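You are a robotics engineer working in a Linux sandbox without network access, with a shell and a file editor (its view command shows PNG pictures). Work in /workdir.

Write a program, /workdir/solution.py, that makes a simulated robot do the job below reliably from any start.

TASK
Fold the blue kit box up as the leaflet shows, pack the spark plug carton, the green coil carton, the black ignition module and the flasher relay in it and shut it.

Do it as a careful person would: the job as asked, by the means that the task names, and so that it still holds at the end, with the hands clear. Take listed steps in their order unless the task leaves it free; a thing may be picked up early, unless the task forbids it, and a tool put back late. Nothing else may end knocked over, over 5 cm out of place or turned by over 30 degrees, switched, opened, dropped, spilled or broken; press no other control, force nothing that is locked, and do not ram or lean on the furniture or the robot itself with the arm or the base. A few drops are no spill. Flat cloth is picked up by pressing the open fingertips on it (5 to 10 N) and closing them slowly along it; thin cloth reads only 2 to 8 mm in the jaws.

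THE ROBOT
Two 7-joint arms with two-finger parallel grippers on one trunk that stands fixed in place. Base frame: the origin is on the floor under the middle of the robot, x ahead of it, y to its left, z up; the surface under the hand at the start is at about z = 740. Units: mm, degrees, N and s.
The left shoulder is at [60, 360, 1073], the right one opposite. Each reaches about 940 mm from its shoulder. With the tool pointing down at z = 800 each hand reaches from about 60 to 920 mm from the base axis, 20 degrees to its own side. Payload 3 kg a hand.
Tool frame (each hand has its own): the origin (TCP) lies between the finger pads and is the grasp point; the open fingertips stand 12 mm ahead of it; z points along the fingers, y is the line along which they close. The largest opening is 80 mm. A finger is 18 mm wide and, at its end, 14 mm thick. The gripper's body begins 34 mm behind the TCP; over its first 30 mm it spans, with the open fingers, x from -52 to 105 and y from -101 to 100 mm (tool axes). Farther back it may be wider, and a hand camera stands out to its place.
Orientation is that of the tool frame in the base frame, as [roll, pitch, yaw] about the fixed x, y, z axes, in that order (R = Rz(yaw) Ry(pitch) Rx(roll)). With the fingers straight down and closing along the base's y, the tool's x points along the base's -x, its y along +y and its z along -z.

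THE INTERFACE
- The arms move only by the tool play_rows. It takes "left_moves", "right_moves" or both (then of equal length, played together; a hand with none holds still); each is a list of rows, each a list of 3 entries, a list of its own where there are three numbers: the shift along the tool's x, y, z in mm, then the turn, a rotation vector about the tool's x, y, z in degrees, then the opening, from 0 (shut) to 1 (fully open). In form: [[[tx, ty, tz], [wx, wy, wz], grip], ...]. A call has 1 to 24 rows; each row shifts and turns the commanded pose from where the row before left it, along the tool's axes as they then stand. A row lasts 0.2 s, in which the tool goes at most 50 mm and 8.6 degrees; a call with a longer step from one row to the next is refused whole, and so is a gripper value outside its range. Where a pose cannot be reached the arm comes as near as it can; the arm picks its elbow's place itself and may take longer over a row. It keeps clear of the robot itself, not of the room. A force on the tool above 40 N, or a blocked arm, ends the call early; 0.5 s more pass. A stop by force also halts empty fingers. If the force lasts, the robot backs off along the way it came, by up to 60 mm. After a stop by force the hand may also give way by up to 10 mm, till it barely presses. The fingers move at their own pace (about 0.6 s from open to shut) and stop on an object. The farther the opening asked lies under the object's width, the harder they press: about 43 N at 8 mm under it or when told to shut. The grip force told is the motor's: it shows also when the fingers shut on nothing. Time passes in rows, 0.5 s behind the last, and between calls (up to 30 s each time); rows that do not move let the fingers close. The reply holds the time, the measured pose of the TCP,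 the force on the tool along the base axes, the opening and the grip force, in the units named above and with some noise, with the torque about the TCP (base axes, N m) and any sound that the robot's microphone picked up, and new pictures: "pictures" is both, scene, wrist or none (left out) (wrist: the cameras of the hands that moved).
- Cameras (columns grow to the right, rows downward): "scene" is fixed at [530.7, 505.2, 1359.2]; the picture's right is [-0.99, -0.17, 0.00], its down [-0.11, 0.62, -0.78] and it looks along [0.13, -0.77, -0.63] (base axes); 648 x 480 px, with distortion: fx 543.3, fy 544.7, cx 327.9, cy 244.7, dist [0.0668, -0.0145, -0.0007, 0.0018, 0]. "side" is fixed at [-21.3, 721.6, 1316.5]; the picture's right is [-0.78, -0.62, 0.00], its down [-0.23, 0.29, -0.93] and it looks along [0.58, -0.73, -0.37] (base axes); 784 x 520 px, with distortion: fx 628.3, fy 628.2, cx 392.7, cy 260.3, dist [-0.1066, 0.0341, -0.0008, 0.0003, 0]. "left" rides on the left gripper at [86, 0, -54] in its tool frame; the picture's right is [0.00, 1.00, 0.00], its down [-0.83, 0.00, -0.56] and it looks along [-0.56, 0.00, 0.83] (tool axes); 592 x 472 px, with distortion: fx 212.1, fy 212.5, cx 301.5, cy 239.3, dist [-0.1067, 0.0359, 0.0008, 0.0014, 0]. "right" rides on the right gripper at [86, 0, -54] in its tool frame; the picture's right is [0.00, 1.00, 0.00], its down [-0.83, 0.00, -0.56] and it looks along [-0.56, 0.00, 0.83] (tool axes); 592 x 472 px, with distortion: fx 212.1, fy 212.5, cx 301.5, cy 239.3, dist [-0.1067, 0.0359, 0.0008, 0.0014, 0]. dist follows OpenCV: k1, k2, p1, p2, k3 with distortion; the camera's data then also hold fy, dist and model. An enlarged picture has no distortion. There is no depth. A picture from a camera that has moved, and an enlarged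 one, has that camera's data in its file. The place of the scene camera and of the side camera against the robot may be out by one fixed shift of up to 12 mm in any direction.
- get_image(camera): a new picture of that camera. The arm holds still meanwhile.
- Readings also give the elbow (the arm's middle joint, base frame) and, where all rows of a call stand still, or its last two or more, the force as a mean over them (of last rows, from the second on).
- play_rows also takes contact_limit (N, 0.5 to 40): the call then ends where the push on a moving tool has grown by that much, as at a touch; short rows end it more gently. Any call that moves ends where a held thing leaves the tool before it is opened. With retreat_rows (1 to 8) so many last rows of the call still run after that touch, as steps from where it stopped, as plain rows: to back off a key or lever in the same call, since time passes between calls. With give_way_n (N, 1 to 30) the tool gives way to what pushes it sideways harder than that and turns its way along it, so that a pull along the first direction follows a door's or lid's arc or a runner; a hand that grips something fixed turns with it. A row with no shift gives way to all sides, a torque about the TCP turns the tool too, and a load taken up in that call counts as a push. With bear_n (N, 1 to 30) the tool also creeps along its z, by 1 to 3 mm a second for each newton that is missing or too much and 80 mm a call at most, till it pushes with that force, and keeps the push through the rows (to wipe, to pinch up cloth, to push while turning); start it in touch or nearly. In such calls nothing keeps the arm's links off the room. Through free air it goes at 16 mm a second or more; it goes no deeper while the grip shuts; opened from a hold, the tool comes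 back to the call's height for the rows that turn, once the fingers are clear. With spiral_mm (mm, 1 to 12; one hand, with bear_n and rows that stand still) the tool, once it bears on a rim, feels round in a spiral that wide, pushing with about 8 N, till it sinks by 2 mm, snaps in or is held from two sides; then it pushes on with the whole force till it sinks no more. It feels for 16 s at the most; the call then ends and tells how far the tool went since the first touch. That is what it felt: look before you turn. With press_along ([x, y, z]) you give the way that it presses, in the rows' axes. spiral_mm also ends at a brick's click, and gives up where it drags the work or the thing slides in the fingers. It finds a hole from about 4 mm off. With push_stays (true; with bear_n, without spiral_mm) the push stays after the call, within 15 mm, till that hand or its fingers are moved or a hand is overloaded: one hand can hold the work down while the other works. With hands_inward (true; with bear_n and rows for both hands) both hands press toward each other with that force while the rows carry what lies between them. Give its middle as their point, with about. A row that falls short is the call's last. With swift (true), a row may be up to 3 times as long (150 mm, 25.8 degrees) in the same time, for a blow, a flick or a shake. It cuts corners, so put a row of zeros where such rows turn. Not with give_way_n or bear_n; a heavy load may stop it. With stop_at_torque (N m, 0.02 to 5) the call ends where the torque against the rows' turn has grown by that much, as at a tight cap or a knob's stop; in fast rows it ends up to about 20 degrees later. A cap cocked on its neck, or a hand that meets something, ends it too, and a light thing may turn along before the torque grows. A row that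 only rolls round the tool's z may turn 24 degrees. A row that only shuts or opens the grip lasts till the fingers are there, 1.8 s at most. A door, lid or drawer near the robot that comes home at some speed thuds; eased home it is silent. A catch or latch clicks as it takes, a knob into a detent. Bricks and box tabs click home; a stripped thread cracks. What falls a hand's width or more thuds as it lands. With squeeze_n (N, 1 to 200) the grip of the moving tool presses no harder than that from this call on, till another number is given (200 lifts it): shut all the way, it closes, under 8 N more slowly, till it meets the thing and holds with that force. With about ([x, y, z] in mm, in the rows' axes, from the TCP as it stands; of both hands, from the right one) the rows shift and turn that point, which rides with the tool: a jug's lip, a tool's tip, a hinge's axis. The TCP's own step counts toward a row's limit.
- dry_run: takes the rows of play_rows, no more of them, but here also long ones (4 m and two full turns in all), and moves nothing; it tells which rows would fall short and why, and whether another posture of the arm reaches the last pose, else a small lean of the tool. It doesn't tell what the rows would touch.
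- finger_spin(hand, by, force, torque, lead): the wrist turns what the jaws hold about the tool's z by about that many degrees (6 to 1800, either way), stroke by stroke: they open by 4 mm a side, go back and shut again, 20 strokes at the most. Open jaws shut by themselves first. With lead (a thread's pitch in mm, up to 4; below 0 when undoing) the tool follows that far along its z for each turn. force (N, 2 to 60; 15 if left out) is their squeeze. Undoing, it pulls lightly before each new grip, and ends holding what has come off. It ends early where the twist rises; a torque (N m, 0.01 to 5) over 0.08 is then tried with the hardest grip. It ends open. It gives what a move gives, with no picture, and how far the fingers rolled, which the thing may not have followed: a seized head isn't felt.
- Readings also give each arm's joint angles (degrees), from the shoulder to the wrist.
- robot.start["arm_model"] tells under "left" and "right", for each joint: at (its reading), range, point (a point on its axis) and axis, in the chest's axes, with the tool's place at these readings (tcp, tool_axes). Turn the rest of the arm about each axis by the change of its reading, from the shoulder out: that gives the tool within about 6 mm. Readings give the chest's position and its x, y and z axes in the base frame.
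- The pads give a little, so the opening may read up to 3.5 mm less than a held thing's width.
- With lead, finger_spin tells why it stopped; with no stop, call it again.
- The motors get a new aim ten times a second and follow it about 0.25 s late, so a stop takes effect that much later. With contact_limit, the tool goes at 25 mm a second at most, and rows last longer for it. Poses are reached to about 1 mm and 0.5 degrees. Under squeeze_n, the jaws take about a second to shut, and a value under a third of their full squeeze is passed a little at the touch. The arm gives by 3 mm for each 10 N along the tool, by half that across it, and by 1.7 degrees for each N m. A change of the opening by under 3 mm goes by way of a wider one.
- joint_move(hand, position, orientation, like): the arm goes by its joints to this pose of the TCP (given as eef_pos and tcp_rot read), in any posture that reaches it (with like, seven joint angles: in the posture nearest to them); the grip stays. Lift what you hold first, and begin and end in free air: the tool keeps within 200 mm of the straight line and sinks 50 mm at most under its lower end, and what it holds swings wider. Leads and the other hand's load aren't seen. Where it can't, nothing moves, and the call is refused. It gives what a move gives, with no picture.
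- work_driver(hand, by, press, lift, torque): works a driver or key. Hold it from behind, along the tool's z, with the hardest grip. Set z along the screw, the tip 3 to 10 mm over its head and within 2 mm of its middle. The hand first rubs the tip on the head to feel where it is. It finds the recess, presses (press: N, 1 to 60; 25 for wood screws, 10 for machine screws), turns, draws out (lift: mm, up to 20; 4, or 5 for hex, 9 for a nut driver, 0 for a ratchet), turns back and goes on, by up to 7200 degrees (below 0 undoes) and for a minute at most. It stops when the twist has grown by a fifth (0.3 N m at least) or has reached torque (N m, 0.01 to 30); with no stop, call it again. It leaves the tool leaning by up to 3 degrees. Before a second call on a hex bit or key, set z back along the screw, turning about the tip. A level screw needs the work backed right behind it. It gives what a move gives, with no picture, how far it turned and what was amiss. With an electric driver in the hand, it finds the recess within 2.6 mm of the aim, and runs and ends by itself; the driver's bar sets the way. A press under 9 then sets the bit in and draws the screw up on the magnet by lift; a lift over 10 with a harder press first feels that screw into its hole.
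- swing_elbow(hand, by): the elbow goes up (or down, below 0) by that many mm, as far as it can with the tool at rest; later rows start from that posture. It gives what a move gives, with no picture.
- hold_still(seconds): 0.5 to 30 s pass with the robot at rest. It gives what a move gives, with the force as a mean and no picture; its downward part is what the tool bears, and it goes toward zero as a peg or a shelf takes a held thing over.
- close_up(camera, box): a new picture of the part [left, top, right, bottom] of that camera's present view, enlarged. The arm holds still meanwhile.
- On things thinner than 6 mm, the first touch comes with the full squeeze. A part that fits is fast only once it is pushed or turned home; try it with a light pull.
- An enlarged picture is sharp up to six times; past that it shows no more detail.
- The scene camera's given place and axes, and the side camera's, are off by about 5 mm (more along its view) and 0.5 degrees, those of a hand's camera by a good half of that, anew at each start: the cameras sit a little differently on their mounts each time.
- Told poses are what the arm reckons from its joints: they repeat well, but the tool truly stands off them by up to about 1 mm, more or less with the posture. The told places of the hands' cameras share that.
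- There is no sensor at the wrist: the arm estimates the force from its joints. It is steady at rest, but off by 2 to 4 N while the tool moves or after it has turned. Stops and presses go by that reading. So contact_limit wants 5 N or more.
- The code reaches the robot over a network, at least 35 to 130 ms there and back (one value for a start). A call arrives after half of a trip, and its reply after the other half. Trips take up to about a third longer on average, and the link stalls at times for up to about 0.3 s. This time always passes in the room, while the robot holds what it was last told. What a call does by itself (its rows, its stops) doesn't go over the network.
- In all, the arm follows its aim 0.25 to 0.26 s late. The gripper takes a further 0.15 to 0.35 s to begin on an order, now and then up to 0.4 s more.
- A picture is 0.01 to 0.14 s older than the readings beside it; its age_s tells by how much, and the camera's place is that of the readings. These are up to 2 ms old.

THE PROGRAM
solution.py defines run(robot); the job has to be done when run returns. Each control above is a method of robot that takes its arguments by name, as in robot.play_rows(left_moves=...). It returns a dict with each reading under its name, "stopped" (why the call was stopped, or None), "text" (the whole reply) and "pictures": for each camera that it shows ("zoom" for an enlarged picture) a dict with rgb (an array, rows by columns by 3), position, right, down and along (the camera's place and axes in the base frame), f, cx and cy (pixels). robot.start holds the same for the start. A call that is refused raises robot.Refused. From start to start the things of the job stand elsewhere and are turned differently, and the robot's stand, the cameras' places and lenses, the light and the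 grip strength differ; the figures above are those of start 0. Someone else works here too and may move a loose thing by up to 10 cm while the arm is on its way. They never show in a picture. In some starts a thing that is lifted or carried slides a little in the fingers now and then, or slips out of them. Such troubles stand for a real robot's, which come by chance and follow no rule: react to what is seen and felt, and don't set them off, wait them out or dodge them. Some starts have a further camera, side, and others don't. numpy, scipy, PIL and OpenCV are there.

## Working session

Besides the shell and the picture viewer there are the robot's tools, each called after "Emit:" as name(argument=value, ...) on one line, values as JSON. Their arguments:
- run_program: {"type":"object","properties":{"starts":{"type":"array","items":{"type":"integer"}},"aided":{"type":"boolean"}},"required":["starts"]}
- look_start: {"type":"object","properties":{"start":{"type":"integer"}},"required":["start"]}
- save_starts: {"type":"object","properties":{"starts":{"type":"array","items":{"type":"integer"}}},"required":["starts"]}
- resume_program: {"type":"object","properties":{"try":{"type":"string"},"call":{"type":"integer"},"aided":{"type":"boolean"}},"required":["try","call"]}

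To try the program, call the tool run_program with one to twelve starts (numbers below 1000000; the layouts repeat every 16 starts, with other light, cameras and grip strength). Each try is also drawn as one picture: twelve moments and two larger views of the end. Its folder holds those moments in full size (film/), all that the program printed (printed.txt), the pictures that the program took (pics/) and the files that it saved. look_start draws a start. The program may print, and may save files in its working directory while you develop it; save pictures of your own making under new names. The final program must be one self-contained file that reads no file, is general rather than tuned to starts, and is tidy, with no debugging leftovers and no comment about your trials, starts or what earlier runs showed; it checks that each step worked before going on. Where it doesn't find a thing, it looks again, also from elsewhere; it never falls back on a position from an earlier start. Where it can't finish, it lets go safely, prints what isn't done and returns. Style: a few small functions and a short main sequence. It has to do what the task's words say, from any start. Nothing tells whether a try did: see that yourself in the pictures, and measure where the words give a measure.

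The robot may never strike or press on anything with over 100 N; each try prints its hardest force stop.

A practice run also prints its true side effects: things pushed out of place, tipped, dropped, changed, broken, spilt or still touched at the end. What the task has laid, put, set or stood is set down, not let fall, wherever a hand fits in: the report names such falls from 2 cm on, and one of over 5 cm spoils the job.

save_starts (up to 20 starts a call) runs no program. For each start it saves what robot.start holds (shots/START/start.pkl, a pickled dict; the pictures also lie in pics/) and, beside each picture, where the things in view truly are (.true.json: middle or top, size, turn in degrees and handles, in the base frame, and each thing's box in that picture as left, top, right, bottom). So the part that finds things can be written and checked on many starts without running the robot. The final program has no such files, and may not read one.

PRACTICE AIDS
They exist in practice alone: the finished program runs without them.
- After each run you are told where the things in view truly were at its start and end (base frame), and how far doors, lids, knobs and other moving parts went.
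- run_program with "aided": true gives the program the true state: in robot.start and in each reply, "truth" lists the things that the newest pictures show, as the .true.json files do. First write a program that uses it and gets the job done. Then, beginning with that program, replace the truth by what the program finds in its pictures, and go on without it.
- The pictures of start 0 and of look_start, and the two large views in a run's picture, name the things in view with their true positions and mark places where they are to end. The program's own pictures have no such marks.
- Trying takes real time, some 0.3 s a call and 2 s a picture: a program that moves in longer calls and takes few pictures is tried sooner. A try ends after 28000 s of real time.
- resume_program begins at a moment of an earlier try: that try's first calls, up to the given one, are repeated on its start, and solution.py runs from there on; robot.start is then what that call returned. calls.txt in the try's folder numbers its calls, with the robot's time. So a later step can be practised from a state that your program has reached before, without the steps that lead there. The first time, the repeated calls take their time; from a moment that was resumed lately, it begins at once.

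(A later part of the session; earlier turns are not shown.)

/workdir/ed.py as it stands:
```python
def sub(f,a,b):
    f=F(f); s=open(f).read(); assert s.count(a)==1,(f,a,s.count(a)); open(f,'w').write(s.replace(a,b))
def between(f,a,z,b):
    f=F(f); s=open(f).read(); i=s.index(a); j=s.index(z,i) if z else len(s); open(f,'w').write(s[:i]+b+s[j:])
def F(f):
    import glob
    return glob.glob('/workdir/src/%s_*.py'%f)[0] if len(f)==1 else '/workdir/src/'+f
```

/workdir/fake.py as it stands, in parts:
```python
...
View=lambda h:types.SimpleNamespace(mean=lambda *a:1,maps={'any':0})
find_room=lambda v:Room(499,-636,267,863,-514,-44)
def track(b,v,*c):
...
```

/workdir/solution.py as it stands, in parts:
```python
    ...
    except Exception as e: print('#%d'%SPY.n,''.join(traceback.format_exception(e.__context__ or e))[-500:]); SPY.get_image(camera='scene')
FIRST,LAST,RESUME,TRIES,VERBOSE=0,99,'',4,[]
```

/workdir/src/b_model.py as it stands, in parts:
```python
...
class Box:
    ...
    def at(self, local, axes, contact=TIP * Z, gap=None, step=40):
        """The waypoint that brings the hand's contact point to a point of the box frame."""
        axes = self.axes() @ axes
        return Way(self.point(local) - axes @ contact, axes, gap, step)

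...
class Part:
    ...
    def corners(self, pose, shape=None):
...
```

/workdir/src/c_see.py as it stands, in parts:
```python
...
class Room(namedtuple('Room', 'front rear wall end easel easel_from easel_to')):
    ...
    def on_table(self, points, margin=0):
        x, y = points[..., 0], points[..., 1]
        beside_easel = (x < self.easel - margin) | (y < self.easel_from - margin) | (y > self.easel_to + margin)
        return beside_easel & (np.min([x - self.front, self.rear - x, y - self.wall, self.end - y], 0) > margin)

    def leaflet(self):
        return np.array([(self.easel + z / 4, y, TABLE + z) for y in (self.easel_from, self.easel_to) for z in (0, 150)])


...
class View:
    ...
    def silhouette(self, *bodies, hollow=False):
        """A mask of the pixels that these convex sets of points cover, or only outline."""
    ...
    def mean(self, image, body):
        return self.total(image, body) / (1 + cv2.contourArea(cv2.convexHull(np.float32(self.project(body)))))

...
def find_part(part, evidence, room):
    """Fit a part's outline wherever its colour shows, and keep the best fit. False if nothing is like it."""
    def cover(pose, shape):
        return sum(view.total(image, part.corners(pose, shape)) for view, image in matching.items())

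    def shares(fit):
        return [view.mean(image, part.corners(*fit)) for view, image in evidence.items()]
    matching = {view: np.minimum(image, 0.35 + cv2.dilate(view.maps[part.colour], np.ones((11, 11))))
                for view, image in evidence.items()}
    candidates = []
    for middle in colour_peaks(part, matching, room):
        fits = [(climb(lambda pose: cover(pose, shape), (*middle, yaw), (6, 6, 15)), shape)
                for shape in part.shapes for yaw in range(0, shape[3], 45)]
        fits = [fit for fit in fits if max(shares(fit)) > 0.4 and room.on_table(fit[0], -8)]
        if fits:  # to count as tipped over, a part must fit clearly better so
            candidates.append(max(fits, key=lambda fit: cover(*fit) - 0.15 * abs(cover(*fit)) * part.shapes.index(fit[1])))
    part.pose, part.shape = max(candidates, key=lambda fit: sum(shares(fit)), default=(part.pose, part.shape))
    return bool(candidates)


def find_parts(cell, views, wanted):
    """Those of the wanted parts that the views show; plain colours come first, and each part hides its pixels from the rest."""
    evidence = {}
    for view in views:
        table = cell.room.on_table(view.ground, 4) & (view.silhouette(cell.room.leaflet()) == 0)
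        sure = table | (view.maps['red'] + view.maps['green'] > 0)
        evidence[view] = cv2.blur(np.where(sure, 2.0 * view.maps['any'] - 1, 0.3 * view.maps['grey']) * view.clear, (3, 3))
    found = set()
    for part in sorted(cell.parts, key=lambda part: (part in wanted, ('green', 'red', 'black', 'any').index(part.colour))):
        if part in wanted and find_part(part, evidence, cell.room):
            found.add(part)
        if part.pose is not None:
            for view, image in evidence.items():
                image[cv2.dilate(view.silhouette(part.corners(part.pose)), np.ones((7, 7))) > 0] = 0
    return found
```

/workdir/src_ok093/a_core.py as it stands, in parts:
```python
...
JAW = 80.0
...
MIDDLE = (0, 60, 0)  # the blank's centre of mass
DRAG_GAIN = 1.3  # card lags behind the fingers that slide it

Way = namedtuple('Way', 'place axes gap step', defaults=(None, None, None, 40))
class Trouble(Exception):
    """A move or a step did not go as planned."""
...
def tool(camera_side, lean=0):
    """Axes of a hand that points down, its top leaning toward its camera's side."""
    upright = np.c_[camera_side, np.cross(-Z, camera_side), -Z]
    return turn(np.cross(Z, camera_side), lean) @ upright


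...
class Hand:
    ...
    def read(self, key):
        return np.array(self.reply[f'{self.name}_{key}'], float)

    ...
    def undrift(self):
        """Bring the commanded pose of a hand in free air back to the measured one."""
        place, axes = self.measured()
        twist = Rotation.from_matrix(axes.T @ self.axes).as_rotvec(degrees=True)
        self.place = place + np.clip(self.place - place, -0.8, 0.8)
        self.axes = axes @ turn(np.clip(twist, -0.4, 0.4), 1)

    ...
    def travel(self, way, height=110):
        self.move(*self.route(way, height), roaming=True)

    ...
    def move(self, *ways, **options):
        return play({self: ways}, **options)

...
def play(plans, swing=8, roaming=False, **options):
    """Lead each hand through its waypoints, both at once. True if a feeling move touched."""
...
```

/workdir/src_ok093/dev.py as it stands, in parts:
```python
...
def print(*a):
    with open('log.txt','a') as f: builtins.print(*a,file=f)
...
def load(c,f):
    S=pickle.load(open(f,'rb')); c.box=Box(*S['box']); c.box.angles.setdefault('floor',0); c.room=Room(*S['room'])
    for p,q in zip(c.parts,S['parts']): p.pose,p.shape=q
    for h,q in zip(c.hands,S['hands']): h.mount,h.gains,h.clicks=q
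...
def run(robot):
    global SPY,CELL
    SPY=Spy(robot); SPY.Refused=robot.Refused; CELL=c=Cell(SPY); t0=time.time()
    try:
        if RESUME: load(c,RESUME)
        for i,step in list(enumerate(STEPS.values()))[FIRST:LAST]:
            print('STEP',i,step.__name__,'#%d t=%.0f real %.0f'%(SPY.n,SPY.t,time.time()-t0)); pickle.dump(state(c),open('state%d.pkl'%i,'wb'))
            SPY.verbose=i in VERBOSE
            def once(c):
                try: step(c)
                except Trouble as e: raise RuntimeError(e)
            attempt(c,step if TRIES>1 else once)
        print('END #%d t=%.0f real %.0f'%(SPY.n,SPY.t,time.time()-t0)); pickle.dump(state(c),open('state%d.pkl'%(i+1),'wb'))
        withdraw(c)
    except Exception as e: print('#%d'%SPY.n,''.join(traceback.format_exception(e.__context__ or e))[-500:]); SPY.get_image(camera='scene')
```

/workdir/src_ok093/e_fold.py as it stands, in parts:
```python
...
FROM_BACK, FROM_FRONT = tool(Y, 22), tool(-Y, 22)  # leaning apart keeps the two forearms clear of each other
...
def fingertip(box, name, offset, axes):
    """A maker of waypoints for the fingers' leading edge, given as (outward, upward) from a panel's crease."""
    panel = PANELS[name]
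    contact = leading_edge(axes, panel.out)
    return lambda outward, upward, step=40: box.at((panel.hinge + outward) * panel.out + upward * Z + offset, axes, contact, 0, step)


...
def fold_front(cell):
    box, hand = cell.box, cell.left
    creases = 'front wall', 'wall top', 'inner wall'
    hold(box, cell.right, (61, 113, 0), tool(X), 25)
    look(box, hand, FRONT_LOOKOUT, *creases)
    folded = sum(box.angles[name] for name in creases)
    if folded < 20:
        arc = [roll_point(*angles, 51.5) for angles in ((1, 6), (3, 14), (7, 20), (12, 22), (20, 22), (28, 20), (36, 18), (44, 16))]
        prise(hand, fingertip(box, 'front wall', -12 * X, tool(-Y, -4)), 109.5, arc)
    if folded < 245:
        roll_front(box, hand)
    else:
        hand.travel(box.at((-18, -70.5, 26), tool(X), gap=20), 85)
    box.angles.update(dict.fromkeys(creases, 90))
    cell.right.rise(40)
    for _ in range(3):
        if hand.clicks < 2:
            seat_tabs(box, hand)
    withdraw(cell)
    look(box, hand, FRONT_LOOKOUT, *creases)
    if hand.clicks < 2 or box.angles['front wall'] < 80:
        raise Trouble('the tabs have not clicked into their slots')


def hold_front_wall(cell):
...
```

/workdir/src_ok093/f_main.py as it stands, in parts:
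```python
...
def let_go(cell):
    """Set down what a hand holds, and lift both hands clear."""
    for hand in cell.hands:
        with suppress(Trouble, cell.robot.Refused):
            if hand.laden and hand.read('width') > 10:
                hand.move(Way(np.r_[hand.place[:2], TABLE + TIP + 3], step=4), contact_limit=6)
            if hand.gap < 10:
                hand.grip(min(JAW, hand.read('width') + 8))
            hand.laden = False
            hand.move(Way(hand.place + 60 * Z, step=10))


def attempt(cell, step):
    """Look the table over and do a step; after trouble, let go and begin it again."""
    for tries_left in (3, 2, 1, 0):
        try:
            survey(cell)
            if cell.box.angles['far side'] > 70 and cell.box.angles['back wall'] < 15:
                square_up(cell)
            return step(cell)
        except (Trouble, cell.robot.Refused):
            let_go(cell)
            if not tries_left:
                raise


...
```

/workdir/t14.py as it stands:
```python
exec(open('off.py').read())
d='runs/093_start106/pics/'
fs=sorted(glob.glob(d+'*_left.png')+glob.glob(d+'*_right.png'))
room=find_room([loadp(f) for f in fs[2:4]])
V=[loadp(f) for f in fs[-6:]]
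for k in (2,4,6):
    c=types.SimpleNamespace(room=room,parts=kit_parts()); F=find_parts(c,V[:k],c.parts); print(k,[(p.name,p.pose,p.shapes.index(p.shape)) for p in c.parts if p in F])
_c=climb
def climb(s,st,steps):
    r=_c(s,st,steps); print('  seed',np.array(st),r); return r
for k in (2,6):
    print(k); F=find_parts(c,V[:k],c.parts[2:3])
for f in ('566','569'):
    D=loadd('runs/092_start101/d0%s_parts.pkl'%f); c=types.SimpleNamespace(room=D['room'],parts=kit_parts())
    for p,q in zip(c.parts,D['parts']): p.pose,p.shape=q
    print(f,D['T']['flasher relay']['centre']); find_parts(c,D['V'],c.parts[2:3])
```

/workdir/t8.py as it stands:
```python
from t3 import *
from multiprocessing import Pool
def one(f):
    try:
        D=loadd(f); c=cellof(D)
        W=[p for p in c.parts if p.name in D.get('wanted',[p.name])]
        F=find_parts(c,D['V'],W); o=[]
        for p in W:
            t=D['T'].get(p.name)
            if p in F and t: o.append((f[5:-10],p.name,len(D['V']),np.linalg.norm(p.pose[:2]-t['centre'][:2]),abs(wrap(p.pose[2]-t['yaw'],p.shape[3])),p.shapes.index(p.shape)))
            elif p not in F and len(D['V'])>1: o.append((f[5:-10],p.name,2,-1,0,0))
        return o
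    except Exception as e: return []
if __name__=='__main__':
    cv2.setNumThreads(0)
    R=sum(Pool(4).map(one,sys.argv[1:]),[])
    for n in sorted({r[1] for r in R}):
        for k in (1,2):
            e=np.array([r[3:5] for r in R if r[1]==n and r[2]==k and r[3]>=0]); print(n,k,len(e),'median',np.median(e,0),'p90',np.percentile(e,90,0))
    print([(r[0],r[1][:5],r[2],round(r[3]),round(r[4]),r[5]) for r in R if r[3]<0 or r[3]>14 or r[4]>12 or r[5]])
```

```bash
cd /workdir && sed -i 's/Room(499,-636/Room(499,1027,-636/' fake.py; grep -vE 'drift| box ' runs/095_start114/log.txt | awk '/STEP 1/{exit}1' | cut -c1-170; ./lf 095_start118 'STEP 6' 22 150;  ./lf 095_start116 'STEP 2' 5 170; ./lf 095_start115 'STEP 4' 12 150; ./lf 095_start117 'STEP 4' 12 150
```

```text
STEP 0 slide_blank #0 t=0 real 0
  room [ 505. 1027. -642.  258.  866. -403.   64.]
  #10 parts spark[530 -238 71]e[2 -1 -1] flasher[541 -113 -1]e[2 1 4] coil[763 -469 3]e[0 -3 1] ignition[838 168 45]e[6 -2 -8]
  #20 parts coil[762 -467 2]e[0 0 0]
  #25 pick coil carton right [ 762.5 -467.5  774. ] roll 2 lean -0 w 43.8
  #37 put coil carton [ 755. -530.  774.]
  #47 parts spark[530 -237 71]e[2 -1 -1] flasher[541 -113 -6]e[2 0 -1] coil[757 -532 -3]e[1 -2 -4] ignition[840 168 41]e[8 -2 -12]
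  #56 parts flasher[540 -116 22]e[2 -2 -2]
  #61 pick flasher relay left [ 540.5 -116.   762. ] roll -38 lean -0 w 29.7
  #69 put flasher relay [545. 190. 762.]
  #72 parts spark[530 -238 71]e[1 -2 -1] flasher[546 188 15]e[5 -2 -2] coil[756 -532 0]e[0 -2 0] ignition[840 168 45]e[7 -2 -8]
  #79 parts spark[531 -237 71]e[3 0 -1]
  #84 pick spark plug carton right [ 531.9 -237.5  762. ] roll 71 lean -0 w 23.4
  #92 put spark plug carton [ 575. -520.  762.]
  #95 parts spark[575 -523 0]e[2 -2 0] flasher[865 -70 0]*e[324 -261 -47] coil[757 -532 -1]e[1 -2 -2] ignition[840 168 45]e[7 -2 -8]
  #108 parts ignition[841 178 54]e[8 8 1]
  #116 pick ignition module left [841.5 178.5 762. ] roll 54 lean 20 w 37.5
  #126 put ignition module [785. 200. 762.]
  #130 parts spark[575 -523 0]e[2 -2 0] flasher[861 -58 13]e[320 -248 -4] coil[757 -532 -1]e[1 -2 -2] ignition[779 199 0]e[6 -1 1]
  TROUBLE #130 cannot get at the flasher relay [('slide_blank', 865), ('clear_table', 843), ('relocate', 832), ('pull_out', 810)]
  #135 parts spark[575 -523 0]e[2 -2 0] flasher[860 -77 -7]e[320 -267 6] coil[755 -532 1]e[0 -2 2] ignition[785 197 1]e[13 -2 2]
  TROUBLE #135 cannot get at the flasher relay [('slide_blank', 865), ('clear_table', 843), ('relocate', 832), ('pull_out', 810)]
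  #140 parts spark[574 -523 0]e[1 -2 0] flasher[546 188 26]e[5 -2 -6] coil[757 -532 0]e[1 -2 0] ignition[780 198 0]e[8 -2 1]
  #158 parts spark[574 -523 0]e[1 -2 0] flasher[546 188 -3]e[5 -1 -6] coil[755 -532 0]e[-1 -2 -1] ignition[783 199 0]e[10 -1 1]
  #174 parts spark[574 -523 0]e[1 -2 0] flasher[546 188 -7]e[5 -1 6] coil[756 -532 0]e[0 -3 0] ignition[783 198 1]e[11 -2 2]
STEP 6 fold_wings_and_flap #456 t=731 real 590
 #470 t=748 box lr [601.2 -113.4 177.8] err [5.2 0.6 -1.2] IW=40 NBE=90/90 FBE=91/91
 #482 t=767 box r [599.6 -114.7 178. ] err [2.6 0.3 -1. ] IW=40/89 NBE=90/90 FBE=91/91
 #493 t=802 box r [601.1 -115. 178.3] err [3.1 -0. -0.7] IW=40/89 NBE=90/90 NWG=94/92 FBE=91/91
 #496 t=804 box r [601. -115.1 178.3] err [3. -0.1 -0.7] IW=40/89 NBE=90/90 NWG=94/92 FBE=91/91
 #507 t=839 box r [602.1 -115.2 177.8] err [3.1 0.8 -1.2] IW=40/89 NBE=90/90 NWG=94/92 FBE=91/91 FWG=92/91
 #510 t=843 box r [602.2 -115.3 177.8] err [3.2 0.7 -1.2] IW=40/89 NBE=90/90 NWG=94/92 FBE=91/91 FWG=92/91
 #512 t=847 stopped in row 10 (right hand): the force on the t ['passed its limit at 40 N ; the commanded pose is now the m'] r [589. -444.1 753.5] F[
 TROUBLE #512 passed its limit at 40 N ; the commanded pose is now the m [('fold_wings_and_flap', 1116), ('fold_until', 1007), ('fold_up', 956), ('pri
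 CLOSE #513 -16 knob/plate door 185
 CLOSE #514 -15 knob/plate door 184
 #522 t=861 box lr [602.6 -114.7 178. ] err [3.6 1.3 -0. ] IW=40 NBE=90/90 NWG=94/92 FBE=91/91 FWG=92/91
 #537 t=885 box r [603.1 -116.5 177.8] err [3.1 0.5 -1.2] IW=40/89 NBE=90/90 NWG=93/92 FBE=91/91 FWG=92/91
 #540 t=888 box r [603. -116.6 177.9] err [3. 0.4 -1.1] IW=40/89 NBE=90/90 NWG=93/92 FBE=91/91 FWG=91/91
 #543 t=890 box r [603.1 -116.6 177.9] err [3.1 0.4 -1.1] IW=40/89 NBE=90/90 NWG=93/92 FBE=91/91 FWG=91/91
 #545 t=895 ['stopped in row 9 (right hand):  40 N '] r [591. -445.2 752.7] F[0.8 0.3 -1.1] w14.1
 TROUBLE #545 passed its limit at 40 N [('fold_wings_and_flap', 1116), ('fold_until', 1007), ('fold_up', 956), ('prise', 945)]
 CLOSE #546 -15 knob/plate door 183
 CLOSE #547 -15 knob/plate door 183
 #556 t=911 box lr [603.4 -115.8 178.1] err [3.4 1.2 -0.9] IW=40 NBE=90/90 NWG=93/92 FBE=91/91 FWG=91/91
 #569 t=932 box r [603.5 -117.4 177.9] err [3.5 0.6 -1.1] IW=40/89 NBE=90/90 NWG=94/92 FBE=91/91 FWG=91/91
 #572 t=935 box r [603.6 -117.6 177.9] err [3.6 0.4 -1.1] IW=40/89 NBE=90/90 NWG=94/92 FBE=91/91 FWG=92/91
STEP 2 fold_sides #170 t=202 real 135
 #173 t=204 box lr [623.8 -109.8 163.4] err [-0.2 0.2 -0.6] 
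 #177 t=211 ['stopped in row 3 (left hand):  40 N '] l [656.4 -7.5 754.4] F[1.5 2.4 1.4] w79.9
 TROUBLE #177 passed its limit at 40 N [('fold_sides', 1024), ('fold_side', 1017), ('hold', 923), ('press', 166)]
 #183 t=219 box lr [624.5 -110.8 163.3] err [0.5 0.2 0.3] 
STEP 4 fold_front #313 t=477 real 394
 #325 t=491 box lr [591.5 -114.8 180. ] err [-1.5 -0.8 1. ] NBE=-17/-18 FBE=-20/-19
 #341 t=514 box l [593.8 -116.3 178.2] err [-0.2 -2.3 -0.8] NBE=-17/-18 FBE=-20
 #345 t=522 ['stopped in row 11 (left hand):  40 N '] l [612.5 79.2 753.6] F[-0.5 1.2 1.1] w0.0
 TROUBLE #345 passed its limit at 40 N [('fold_front', 1083), ('prise', 945), ('move', 154), ('play', 190)]
 #361 t=542 box lr [592.6 -114.8 180. ] err [-2.4 -0.8 1. ] NBE=-17/-18 FBE=-20/-19
 #377 t=565 box l [594.3 -115.2 178.2] err [-0.7 -1.2 -0.8] IW=5/0 NBE=-17/-18 FBE=-20
 #381 t=573 None [] l [613. 74. 753.5] F[-1.5 12.5 6.2] w0.0
 #420 t=642 None ['heard: click, click'] l [615.2 -46.1 760.3] F[-3.2 2.2 19.3] w6.5
 #439 t=665 box l [595.2 -120.5 177.5] err [-0.8 -3.5 -0.5] NBE=-17/-18 FBE=-20
STEP 5 fold_back_ears #439 t=665 real 538
 #449 t=677 box lr [599.6 -115.5 177.8] err [3.6 1.5 -0.2] NBE=-17/-18 FBE=-20/-19
STEP 4 fold_front #358 t=503 real 394
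 #372 t=519 box lr [590.7 -111.9 179.3] err [0.7 0.1 0.3] NBE=-14/-14 FBE=-19/-19
 #388 t=539 box l [591.4 -111.2 179.3] err [0.4 0.8 0.3] NBE=-14/-14 FBE=-19
 #392 t=547 ['stopped in row 13 (left hand):  40 N '] l [606.5 79.8 752.9] F[3.3 3.5 0.2] w0.7
 TROUBLE #392 passed its limit at 40 N [('fold_front', 1083), ('prise', 945), ('move', 154), ('play', 190)]
 #408 t=564 box lr [592.6 -111.8 178.9] err [0.6 0.2 -0.1] NBE=-14/-14 FBE=-19/-19
 #423 t=585 box l [592.7 -110.3 178.9] err [-0.3 1.7 -0.1] IW=5/0 NBE=-14/-14 FBE=-19
 #455 t=653 None ['heard: click, click'] l [611.8 -40.6 770.6] F[1.6 1.7 -2. ] w20.4
 #473 t=674 box l [594.5 -113.2 179.2] err [-0.5 -0.2 0.2] IW=38/87 NBE=-14/-14 FBE=-19
STEP 5 fold_back_ears #473 t=674 real 522
 #483 t=686 box lr [595.2 -113.1 178.9] err [0.2 -0.1 -0.1] IW=38/87 NBE=-14/-14 FBE=-19/-19
 #491 t=696 box l [594.5 -113. 179.2] err [-0.5 -0. 0.2] IW=38/87 NBE=-14 FBE=-19/-19
```

```bash
cd /workdir && grep -E '#(512|545) t' runs/095_start118/log.txt | cut -c1-260; sed -n '543,547p' runs/095_start118/calls.txt | cut -c1-300; grep -hE ' 75[1-5]\.[0-9 ]\] F' runs/09[25]_*/log.txt | sed -E 's/ +/ /g' | cut -c1-200 | sed -E "s/.*(None|N '|N ;)[^]]*\]/\1/" | sort -k2,2 -k4,4n
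```

```text
    #512 t=847 stopped in row 10 (right hand): the force on the t ['stopped in row 10 (right hand): the force on the tool passed its limit at 40 N (the readings are from after the stop); the commanded pose is now the m'] r [ 589.  -444.1  753.5] F[-0.5  0.4  0
    #545 t=895 stopped in row 9 (right hand): the force on the to ['stopped in row 9 (right hand): the force on the tool passed its limit at 40 N (the readings are from after the stop); the commanded pose is now the me'] r [ 591.  -445.2  752.7] F[ 0.8  0.3 -1
543 890.5 s get_image
544 892.6 s play_rows
545 895.0 s play_rows
546 897.1 s play_rows
547 898.3 s play_rows
None l [613. 74. 753.5] F[-1.5 12.5 6.2] w0.0
None l [608.1 77.5 752.9] F[ 0.6 13.5 3.3] w0.0
None l [609.5 79.8 753. ] F[-0.2 14.1 6.4] w0.0
None r [ 589.2 -439.8 752.3] F[ 2.3 -11.6 6.1] w0.0
None r [ 589.5 -439.5 752.7] F[ -3.6 -11.6 4.7] w0.0
None r [ 594.6 -434.6 752.6] F[ 2.7 -12. 7. ] w0.0
None r [ 597.3 -437.9 752.8] F[-2.7 -9.8 8.4] w0.0
None r [ 606.6 -444.1 751.9] F[ 0.1 -18. 4.1] w0.0
None r [ 731.3 -360.5 755.2] F[17.2 -2.9 -0.1] w0.0
None r [ 732.6 -357.3 755. ] F[15.5 -1.5 2.3] w0.0
None r [ 733.9 -347.9 755. ] F[12.7 -3.2 4.3] w0.0
None r [ 735.6 -356.7 754.9] F[13.7 -3.6 -0.8] w0.0
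None r [ 738.9 -355.5 755.3] F[12.8 -0.9 3.1] w0.0
None r [ 739.1 -354.2 755.5] F[11.9 -2.9 6.5] w0.0
None r [ 740.1 -166.2 754.8] F[14.7 -3.8 0.6] w0.0
None r [ 740.2 -165. 754.7] F[15.3 -0.6 3.5] w0.0
None r [ 740.6 -165.9 755. ] F[13. -2. 0.9] w0.0
 #177 t=211 stopped in row 3 (left hand): the force on the too ['stopped in row 3 (left hand): the force on the tool passed its limit at 40 N (the readings are from after the stop); the commanded pose
 #363 t=501 stopped in row 13 (left hand): the force on the to ['stopped in row 13 (left hand): the force on the tool passed its limit at 40 N (the readings are from after the stop); the commanded pos
 #345 t=522 stopped in row 11 (left hand): the force on the to ['stopped in row 11 (left hand): the force on the tool passed its limit at 40 N (the readings are from after the stop); the commanded pos
 #392 t=547 stopped in row 13 (left hand): the force on the to ['stopped in row 13 (left hand): the force on the tool passed its limit at 40 N (the readings are from after the stop); the commanded pos
 #512 t=847 stopped in row 10 (right hand): the force on the t ['stopped in row 10 (right hand): the force on the tool passed its limit at 40 N (the readings are from after the stop); the commanded po
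 #545 t=895 stopped in row 9 (right hand): the force on the to ['stopped in row 9 (right hand): the force on the tool passed its limit at 40 N (the readings are from after the stop); the commanded pos
```

```bash
cd /workdir && grep -E '#(512) t' runs/095_start118/log.txt | cut -c225-; grep -E '^(51[0-4]|54[4-7]|57[6-9]) ' runs/095_start118/arms.txt | sed -E 's/ +/ /g' | cut -c1-200; cat xlib.py; cat src/arms.py
```

```text
 589.  -444.1  753.5] F[-0.5  0.4  0.1] w0.0
511 71 knob/plate door 184 p [ 598 -256 756] [ 342 199 1041] [ 17 88 60 54 -57 47 -32] [ 589 -445 815] [ 275 -227 1280] [ 46 40 -53 125 53 40 -132]
512 17 knob/plate door 185 p [ 598 -255 757] [ 341 199 1042] [ 17 88 60 54 -57 47 -32] [ 589 -444 753] [ 304 -226 1244] [ 40 47 -45 122 61 36 -136]
513 -16 knob/plate door 185 p [ 598 -257 815] [ 349 210 1079] [ 14 81 61 59 -55 50 -30] [ 589 -444 752] [ 305 -227 1243] [ 40 47 -45 122 60 36 -136]
514 -15 knob/plate door 184 p [ 598 -257 816] [ 349 210 1078] [ 14 81 61 59 -55 50 -30] [ 589 -444 752] [ 306 -228 1243] [ 40 47 -45 122 61 36 -136]
544 73 knob/plate door 182 p [ 599 -258 756] [ 339 193 1040] [ 18 88 60 52 -56 48 -32] [ 590 -446 816] [ 276 -230 1280] [ 46 40 -53 125 53 41 -132]
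545 17 knob/plate door 183 p [ 599 -258 757] [ 340 194 1040] [ 17 88 59 53 -56 47 -32] [ 591 -445 752] [ 306 -228 1243] [ 40 47 -45 122 60 36 -136]
546 -15 knob/plate door 183 p [ 599 -258 815] [ 349 208 1078] [ 15 81 60 59 -54 50 -30] [ 591 -445 752] [ 306 -228 1243] [ 40 47 -44 122 60 36 -137]
547 -15 knob/plate door 183 p [ 599 -258 815] [ 349 208 1078] [ 15 81 60 59 -54 50 -30] [ 591 -445 752] [ 306 -228 1243] [ 40 47 -44 122 60 36 -137]
576 71 knob/plate door 181 p [ 600 -259 756] [ 338 190 1040] [ 18 88 58 52 -55 47 -33] [ 591 -447 815] [ 277 -231 1280] [ 45 40 -53 125 53 40 -132]
577 10 knob/plate door 185 p [ 600 -259 756] [ 338 190 1040] [ 18 88 58 52 -55 47 -33] [ 591 -439 752] [ 305 -227 1243] [ 40 47 -44 122 60 36 -135]
578 32 knob/plate door 193 p [ 600 -259 756] [ 338 190 1040] [ 18 88 58 52 -55 47 -33] [ 592 -421 784] [ 284 -219 1263] [ 45 43 -48 124 57 38 -132]
579 42 knob/plate door 182 p [ 600 -259 756] [ 337 190 1040] [ 18 88 58 52 -55 47 -33] [ 591 -445 783] [ 292 -230 1263] [ 42 43 -48 123 56 38 -134]
def tp(c,cams=('right',)):
    for k in cams: SPY.get_image(camera=k)
    t=SPY.T['blue kit box']; return np.r_[t['centre'][:2],t['yaw']%360]
def rep(c,h,tag,cams=('left','right')):
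    p=tp(c,cams); print(tag,'#%d'%SPY.n,'d',(h.read('eef_pos')-h.place)@c.box.axes(),'F',h.read('ft_force')@c.box.axes(),'w',h.read('width'),p,' '.join('%s=%.0f'%(SHORT[n],SPY.fresh[n]['now']) for n in PANELS if n in SPY.fresh and abs(SPY.fresh[n]['now'])>3))

import pickle
AM=pickle.load(open('/workdir/shots/9/start.pkl','rb'))['arm_model']
def fk(n,q):
    M=AM[n]; R=np.eye(3); t=np.array([0,0,1073.]); P=[]; A=[]
    for a,q0,p,ax in zip(q,M['at'],M['point'],M['axis']):
        p=np.array(p); P.append(R@p+t); A.append(R@ax); Q=turn(ax,a-q0); t=t+R@(p-Q@p); R=R@Q
    return R@M['tcp']+t,R@np.array(M['tool_axes']).T,P,A
def caps(n,q):
    t,R,P,A=fk(n,q); W=P[4]; x,y,z=R.T; A=np.array(A)*(-1 if n=='left' else 1)
    C={'upper':(P[1],P[2],60),'elbow':(P[3]-55*A[3],P[3]+55*A[3],57),'fore':(W-384*A[4],W-200*A[4],57),'plate':(W-220*A[4]+55*A[5],W+90*A[5],40),'l6':(W-5*A[5],W+50*A[5],50),'l6b':(W,t-207*z,47),
       'col':(t-250*z,t-130*z,45),'knob':(t-125*z-60*x,t-125*z,28),'hand':(t-68*z-75*y,t-68*z+75*y,30),'cam':(t-68*z+95*x,t-90*z+30*x,20),'fing':(t,t-30*z,14)}
    return np.repeat([*C],12),np.concatenate([np.linspace(a,b,12) for a,b,r in C.values()]),np.repeat([c[2] for c in C.values()],12)
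def gap_between(ql,qr):
    (nl,pl,rl),(nr,pr,rr)=caps('left',ql),caps('right',qr); D=cdist(pl,pr)-rl[:,None]-rr; i,j=np.unravel_index(D.argmin(),D.shape)
    return D.min(),nl[i]+'/'+nr[j]
def ik(n,p,A,ey,q):
    def f(q):
        t,R,P,_=fk(n,q); return np.r_[t-p,5*Rotation.from_matrix(R.T@A).as_rotvec(degrees=True),P[3][1]-ey]
    return least_squares(f,q).x
```

```bash
cd /workdir && cat > x3.py <<'E'
def exp(c):
    load(c,'/workdir/runs/095_start118/state7.pkl'); box,hand=c.box,c.right; box.pose=np.array([603.1,-116.6,177.9])
    tip=fingertip(box,'flap',0,tool(Y)); L=45
    for name,z,gap,sq in (('A',-1.5,0,200),('B',-1.5,4,200),('C',-1.5,0,15)):
        res=[]
        for k in range(10):
            T=lambda *a: tip(*a)._replace(gap=gap)
            hand.undrift(); hand.move(T(L+7,62)._replace(gap=80)); hand.move(T(L+7,62),Way(),Way(),Way()); hand.undrift()
            try:
                hand.move(T(L+7,20),T(L+6,4,8),T(L+6,z,2),T(L+2,z,2.5),Way(),squeeze_n=sq); res.append('%.0f,%.0f/%.1f'%(*hand.read('ft_force')[1:],hand.read('eef_pos')[2]))
            except Trouble as e: res.append('STOP w%.1f'%hand.read('width'))
            hand.move(T(L+7,20))
        print(name,*res)
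E
./mx x3.py
```

```text
(no output)
```

Emit:
resume_program(try="095_start118", call=544, aided=true)

```text
start 118: the program ran to its end; ended at 1149 s after 120 calls; force stops 1, the hardest at 40 N; side effects: kit box lid is still touched; picture: runs/096_start118/film.png
truly, at the start (base frame, mm): blue kit box middle [661.0, -204.0, 741.0], turned 157.0 degrees; spark plug carton middle [594.0, -546.0, 753.0], turned -117.0 degrees; blue kit box inside top [660.0, -205.0, 742.0], turned 157.0 degrees; green coil carton middle [710.0, -534.0, 762.0], turned -67.0 degrees; black ignition module middle [608.0, 148.0, 751.0], turned -167.0 degrees; flasher relay middle [760.0, -6.0, 760.0], turned -57.0 degrees; blue kit box right lid wing middle [487.0, -348.0, 741.0], turned to 0.0 degrees (shut 90.0, open 0.0); blue kit box lid flap middle [545.0, -471.0, 741.0], turned to -0.0 degrees (shut 90.0, open 0.0); blue kit box right front ear middle [599.0, -67.0, 741.0], turned to -0.0 degrees (shut 90.0, open 0.0); blue kit box lid middle [582.0, -385.0, 741.0], turned to -0.0 degrees (shut 90.0, open 0.0); blue kit box right back ear middle [519.0, -251.0, 741.0], turned to 0.0 degrees (shut 90.0, open 0.0); blue kit box right side middle [558.0, -160.0, 741.0], turned to -0.0 degrees (shut 90.0, open 0.0); blue kit box back wall middle [621.0, -296.0, 741.0], turned to 0.0 degrees (shut 90.0, open 0.0); blue kit box left lid wing middle [675.0, -430.0, 741.0], turned to 0.0 degrees (shut 90.0, open 0.0); blue kit box inner wall middle [723.0, -60.0, 741.0], turned to -0.0 degrees (shut 90.0, open 0.0); blue kit box wall top middle [712.0, -86.0, 741.0], turned to -0.0 degrees (shut 90.0, open 0.0)
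truly, at the end (base frame, mm): blue kit box middle [601.0, -117.0, 741.0], turned 179.0 degrees; spark plug carton middle [587.0, -550.0, 752.0], turned 179.0 degrees; blue kit box inside top [601.0, -119.0, 742.0], turned 179.0 degrees; green coil carton middle [710.0, -534.0, 762.0], turned -67.0 degrees; black ignition module middle [666.0, 141.0, 751.0], turned 90.0 degrees; flasher relay middle [753.0, 120.0, 760.0], turned -21.0 degrees; blue kit box back wall middle [598.0, -218.0, 741.0], turned to -0.2 degrees (shut 90.0, open 0.0); blue kit box lid flap middle [594.0, -408.0, 741.0], turned to 0.2 degrees (shut 90.0, open 0.0); blue kit box lid middle [596.0, -315.0, 741.0], turned to 0.2 degrees (shut 90.0, open 0.0); blue kit box left back ear middle [658.0, -191.0, 767.0], turned to 90.8 degrees (shut 90.0, open 0.0); blue kit box right back ear middle [541.0, -188.0, 767.0], turned to 89.7 degrees (shut 90.0, open 0.0); blue kit box left lid wing middle [678.0, -321.0, 761.0], turned to 90.7 degrees (shut 90.0, open 0.0); blue kit box right lid wing middle [514.0, -317.0, 761.0], turned to 91.3 degrees (shut 90.0, open 0.0); blue kit box left side middle [687.0, -120.0, 767.0], turned to 89.2 degrees (shut 90.0, open 0.0); blue kit box right side middle [515.0, -115.0, 767.0], turned to 89.2 degrees (shut 90.0, open 0.0); blue kit box inner wall middle [603.0, -48.0, 767.0], turned to 89.4 degrees (shut 90.0, open 0.0)
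truly, parts that move: blue kit box right lid wing turns from 90 (shut) to 0 (open) degrees: 0 at the start, -0.3 to 153.2 on the way, 91.3 at the end; blue kit box lid flap turns from 90 (shut) to 0 (open) degrees: -0 at the start, -0 to 0.3 on the way, 0.2 at the end; blue kit box right front ear turns from 90 (shut) to 0 (open) degrees: -0 at the start, -47.4 to 154.1 on the way, 89.6 at the end; blue kit box lid turns from 90 (shut) to 0 (open) degrees: -0 at the start, -0.1 to 0.5 on the way, 0.2 at the end; blue kit box right back ear turns from 90 (shut) to 0 (open) degrees: 0 at the start, -47.3 to 151.2 on the way, 89.7 at the end; blue kit box right side turns from 90 (shut) to 0 (open) degrees: -0 at the start, -0 to 154.3 on the way, 89.2 at the end; blue kit box back wall turns from 90 (shut) to 0 (open) degrees: 0 at the start, -0.6 to 0.2 on the way, -0.2 at the end; blue kit box left lid wing turns from 90 (shut) to 0 (open) degrees: 0 at the start, 0 to 152.3 on the way, 90.7 at the end
```

```bash
cd /workdir && grep -v CLOSE runs/096*/log.txt | cut -c1-220
```

```text
A -6,6/752.6 -4,5/752.7 -2,4/752.4 -2,3/752.6 -3,3/752.7 -2,3/752.6 -1,1/752.4 -2,1/752.6 -2,2/752.7 -2,1/752.5
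B -0,1/752.8 -1,1/752.6 -2,1/752.5 -0,1/752.6 -2,3/752.5 -2,1/752.7 -0,1/752.7 -1,1/752.8 -2,0/752.6 -1,1/752.6
C -2,1/752.6 -2,0/752.6 -2,0/752.6 -2,1/752.5 -2,0/752.5 -2,-0/752.7 -2,1/752.9 -1,-0/752.6 -1,0/752.5 -1,0/752.7
```

```bash
cd /workdir && cat > x3.py <<'E'
def exp(c):
    load(c,'/workdir/runs/095_start118/state7.pkl'); box,hand=c.box,c.right; box.pose=np.array([603.1,-116.6,177.9])
    tip=fingertip(box,'flap',0,tool(Y)); L=45; print(hand.read('width'),hand.read('finger_force'),hand.read('eef_pos'),hand.read('tcp_rot'),hand.read('ft_force'),c.left.read('ft_force')); SPY.verbose=True
    hand.gap=0
    for k in range(8):
        SPY.verbose=True
        try: hand.move(tip(L+7,20),tip(L+6,4,8),tip(L+6,-1.5,2),tip(L+2,-1.5,2.5),Way(),squeeze_n=200)
        except Trouble as e: print(hand.reply['text'][:900])
        SPY.verbose=False
        way=box.at((0, 260, 110), FROM_BACK, gap=JAW); hand.travel(way, 90); hand.move(way)
        hand.travel(tip(L + 7, 62), 75); print(hand.read('width'),hand.read('eef_pos')-hand.place)
E
./mx x3.py
```

```text
(no output)
```

Emit:
resume_program(try="095_start118", call=544)

```text
start 118: the program ran to its end; ended at 950 s after 32 calls; force stops 0; side effects: kit box lid is still touched; picture: runs/097_start118/film.png
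truly, at the start (base frame, mm): blue kit box middle [661.0, -204.0, 741.0], turned 157.0 degrees; spark plug carton middle [594.0, -546.0, 753.0], turned -117.0 degrees; blue kit box inside top [660.0, -205.0, 742.0], turned 157.0 degrees; green coil carton middle [710.0, -534.0, 762.0], turned -67.0 degrees; black ignition module middle [608.0, 148.0, 751.0], turned -167.0 degrees; flasher relay middle [760.0, -6.0, 760.0], turned -57.0 degrees; blue kit box right lid wing middle [487.0, -348.0, 741.0], turned to 0.0 degrees (shut 90.0, open 0.0); blue kit box lid flap middle [545.0, -471.0, 741.0], turned to -0.0 degrees (shut 90.0, open 0.0); blue kit box right front ear middle [599.0, -67.0, 741.0], turned to -0.0 degrees (shut 90.0, open 0.0); blue kit box lid middle [582.0, -385.0, 741.0], turned to -0.0 degrees (shut 90.0, open 0.0); blue kit box right back ear middle [519.0, -251.0, 741.0], turned to 0.0 degrees (shut 90.0, open 0.0); blue kit box right side middle [558.0, -160.0, 741.0], turned to -0.0 degrees (shut 90.0, open 0.0); blue kit box back wall middle [621.0, -296.0, 741.0], turned to 0.0 degrees (shut 90.0, open 0.0); blue kit box left lid wing middle [675.0, -430.0, 741.0], turned to 0.0 degrees (shut 90.0, open 0.0); blue kit box inner wall middle [723.0, -60.0, 741.0], turned to -0.0 degrees (shut 90.0, open 0.0); blue kit box wall top middle [712.0, -86.0, 741.0], turned to -0.0 degrees (shut 90.0, open 0.0)
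truly, at the end (base frame, mm): blue kit box middle [601.0, -117.0, 741.0], turned 179.0 degrees; spark plug carton middle [587.0, -550.0, 752.0], turned 179.0 degrees; blue kit box inside top [601.0, -119.0, 742.0], turned 179.0 degrees; green coil carton middle [710.0, -534.0, 762.0], turned -67.0 degrees; black ignition module middle [666.0, 141.0, 751.0], turned 90.0 degrees; flasher relay middle [753.0, 120.0, 760.0], turned -21.0 degrees; blue kit box back wall middle [598.0, -218.0, 741.0], turned to -0.2 degrees (shut 90.0, open 0.0); blue kit box lid middle [596.0, -315.0, 741.0], turned to 0.2 degrees (shut 90.0, open 0.0); blue kit box lid flap middle [593.0, -408.0, 741.0], turned to 0.3 degrees (shut 90.0, open 0.0); blue kit box left back ear middle [657.0, -191.0, 767.0], turned to 90.9 degrees (shut 90.0, open 0.0); blue kit box right back ear middle [540.0, -188.0, 767.0], turned to 89.8 degrees (shut 90.0, open 0.0); blue kit box left lid wing middle [678.0, -321.0, 761.0], turned to 90.9 degrees (shut 90.0, open 0.0); blue kit box right lid wing middle [514.0, -317.0, 761.0], turned to 91.5 degrees (shut 90.0, open 0.0); blue kit box left side middle [687.0, -120.0, 767.0], turned to 89.2 degrees (shut 90.0, open 0.0); blue kit box right side middle [514.0, -115.0, 767.0], turned to 89.2 degrees (shut 90.0, open 0.0); blue kit box front wall middle [603.0, -43.0, 767.0], turned to 89.5 degrees (shut 90.0, open 0.0)
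truly, parts that move: blue kit box right lid wing turns from 90 (shut) to 0 (open) degrees: 0 at the start, 0 to 91.5 on the way, 91.5 at the end; blue kit box lid flap turns from 90 (shut) to 0 (open) degrees: -0 at the start, -0 to 0.3 on the way, 0.3 at the end; blue kit box right front ear turns from 90 (shut) to 0 (open) degrees: -0 at the start, -0 to -0 on the way, -0 at the end; blue kit box lid turns from 90 (shut) to 0 (open) degrees: -0 at the start, -0 to 0.2 on the way, 0.2 at the end; blue kit box right back ear turns from 90 (shut) to 0 (open) degrees: 0 at the start, 0 to 89.9 on the way, 89.8 at the end; blue kit box right side turns from 90 (shut) to 0 (open) degrees: -0 at the start, -0 to 89.2 on the way, 89.2 at the end; blue kit box back wall turns from 90 (shut) to 0 (open) degrees: 0 at the start, -0.2 to 0 on the way, -0.2 at the end; blue kit box left lid wing turns from 90 (shut) to 0 (open) degrees: 0 at the start, 0 to 91 on the way, 90.9 at the end
```

```bash
cd /workdir && cat runs/097*/log.txt | cut -c1-220
```

```text
0.0 30.8 [ 590.9 -446.6  816.2] [180.    0.3 -92.1] [ 0.1  1.3 -0.4] [-6.   4.  25.5]
    #1 t=896 None [] r [ 590.9 -443.8  752.6] F[-1.4 -3.6  5.5] w0.0
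    CLOSE #1 14 knob/plate door 184
0.0 [ 0.5 -0.4  0.2]
    #5 t=902 None [] r [ 591.1 -443.7  752.4] F[-0.6 -4.1  1.2] w0.0
    CLOSE #5 14 knob/plate door 183
0.0 [-0.4 -0.1  0.3]
    #9 t=910 None [] r [ 590.8 -443.9  752.6] F[-0.9 -2.8  3.8] w0.0
    CLOSE #9 14 knob/plate door 184
0.0 [-0.2  0.1  0.8]
    #13 t=917 None [] r [ 591.2 -442.   752.5] F[-0.4 -1.2  1.1] w0.0
    CLOSE #13 14 knob/plate door 185
0.0 [-0.3 -0.   0.7]
    #17 t=924 None [] r [ 590.6 -441.5  752.6] F[-1.1 -1.3  1.6] w0.0
    CLOSE #17 14 knob/plate door 184
0.0 [-0.3 -0.4  0.8]
    #21 t=932 None [] r [ 591.1 -443.8  752.6] F[-0.6 -3.4  2.6] w0.0
    CLOSE #21 14 knob/plate door 184
0.0 [-0.2 -0.2  0.6]
    #25 t=939 None [] r [ 591.3 -442.6  752.6] F[-0.6 -1.   0.1] w0.0
    CLOSE #25 14 knob/plate door 185
0.0 [-0.6 -0.5  0.8]
    #29 t=946 None [] r [ 591.  -442.3  752.5] F[-0.5 -1.2  0.2] w0.0
    CLOSE #29 13 knob/plate door 184
0.0 [ 0.4 -0.8  0.6]
```

```bash
cd /workdir && cat > e1.py <<'E'
from ed import *
sub('c','''    def shares(fit):
        return [view.mean(image, part.corners(*fit)) for view, image in evidence.items()]''','''    def quality(fit):
        return max(view.mean(image, part.corners(*fit)) for view, image in evidence.items())''')
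sub('c','max(shares(fit)) > 0.4','quality(fit) > 0.4')
sub('c','key=lambda fit: sum(shares(fit))','key=quality')
between('c',"        table = cell.room.on_table(view.ground, 4)","    found = set()","""        vivid = view.maps['red'] + view.maps['green'] > 0
        thing = np.where(vivid | cell.room.on_table(view.ground, 4), 2.0 * view.maps['any'] - 1, 0.3 * view.maps['grey'])
        evidence[view] = cv2.blur(thing * view.clear * (vivid | (view.silhouette(cell.room.leaflet()) == 0)), (3, 3))
""")
sub('e',"""        raise Trouble('the tabs have not clicked into their slots')
""","""        raise Trouble('the tabs have not clicked into their slots')
    box.angles.update(dict.fromkeys(creases, 90))
""")
sub('f',"""            hand.laden = False
            hand.move(Way(hand.place + 60 * Z, step=10))
""","""        hand.laden = False
    with suppress(Trouble, cell.robot.Refused):
        play({hand: [Way(hand.place + 60 * Z, step=10)] for hand in cell.hands})
""")
sub('f',"for tries_left in (3, 2, 1, 0):","for tries_left in reversed(range(TRIES)):")
sub('a',"DRAG_GAIN =","TRIES = 6  # for each step\nDRAG_GAIN =")
sub('dev.py',"step if TRIES>1","step if NTRIES>1")
E
python3 e1.py; sed -i 's/RESUME,TRIES/RESUME,NTRIES/' mk; time python3 t8.py runs/095*/d*_parts.pkl; python3 t14.py | head -3 | cut -c1-250
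```

```text
coil carton 1 15 median [1.71 0.75] p90 [3.5 2.4]
coil carton 2 167 median [2.24 1.5 ] p90 [3.62 4.6 ]
flasher relay 1 15 median [1.35 6.  ] p90 [4.1  7.15]
flasher relay 2 156 median [2.69 4.25] p90 [5.23 7.  ]
ignition module 1 18 median [1.88 1.  ] p90 [4.9  1.65]
ignition module 2 147 median [3.  2.5] p90 [ 6.6  12.05]
spark plug carton 1 16 median [1.36 1.  ] p90 [2.77 1.5 ]
spark plug carton 2 136 median [1.65 0.25] p90 [4.5 1.5]
[('095_start106/d0012', 'ignit', 2, 3, 12, 0), ('095_start106/d0070', 'ignit', 2, 4, 12, 0), ('095_start106/d0087', 'ignit', 2, 4, 12, 0), ('095_start106/d0105', 'ignit', 2, 2, 16, 0), ('095_start106/d0108', 'ignit', 2, 1, 14, 0), ('095_start106/d0180', 'ignit', 2, 5, 16, 0), ('095_start106/d0211', 'ignit', 2, 2, 12, 0), ('095_start106/d0313', 'ignit', 2, 4, 12, 0), ('095_start106/d0389', 'ignit', 2, 6, 16, 0), ('095_start106/d0439', 'ignit', 2, 6, 12, 0), ('095_start106/d0563', 'ignit', 2, 5, 16, 0), ('095_start106/d0600', 'ignit', 2, 4, 12, 0), ('095_start113/d0010', 'ignit', 2, 1, 12, 0), ('095_start113/d0230', 'ignit', 2, 2, 15, 0), ('095_start115/d0010', 'coil ', 2, 5, 14, 0), ('095_start115/d0681', 'coil ', 2, 5, 14, 0), ('095_start117/d0046', 'ignit', 2, 4, 1, 1), ('095_start118/d0010', 'ignit', 2, 2, 2, 1), ('095_start118/d0422', 'ignit', 2, 2, 15, 0), ('095_start118/d0470', 'ignit', 2, 7, 2, 1)]
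2 [('spark plug carton', array([ 587. , -160.9,    1.5]), 0), ('ignition module', array([776.5, 143.2,  22.5]), 0), ('coil carton', array([ 768. , -537.5,    0. ]), 0)]
4 [('spark plug carton', array([ 586.1 , -159.9 ,    2.25]), 0), ('ignition module', array([779.5, 145. ,  15. ]), 0), ('coil carton', array([ 771.1, -539. ,    0. ]), 0)]
6 [('spark plug carton', array([ 585.5 , -160.  ,    3.75]), 0), ('ignition module', array([779.5 , 146.5 ,  12.75]), 0), ('flasher relay', array([754.4, 117. ,   4.5]), 0), ('coil carton', array([ 771.5, -538.9,    0. ]), 0)]
real	2m33.038s
user	4m36.245s
sys	0m4.297s
```

```bash
cd /workdir; python3 fake.py 2>&1 | tail -2 | cut -c1-200; ./mk 0 99 "" 4
```

```text
376 [ 590. -110.  180.] []
```

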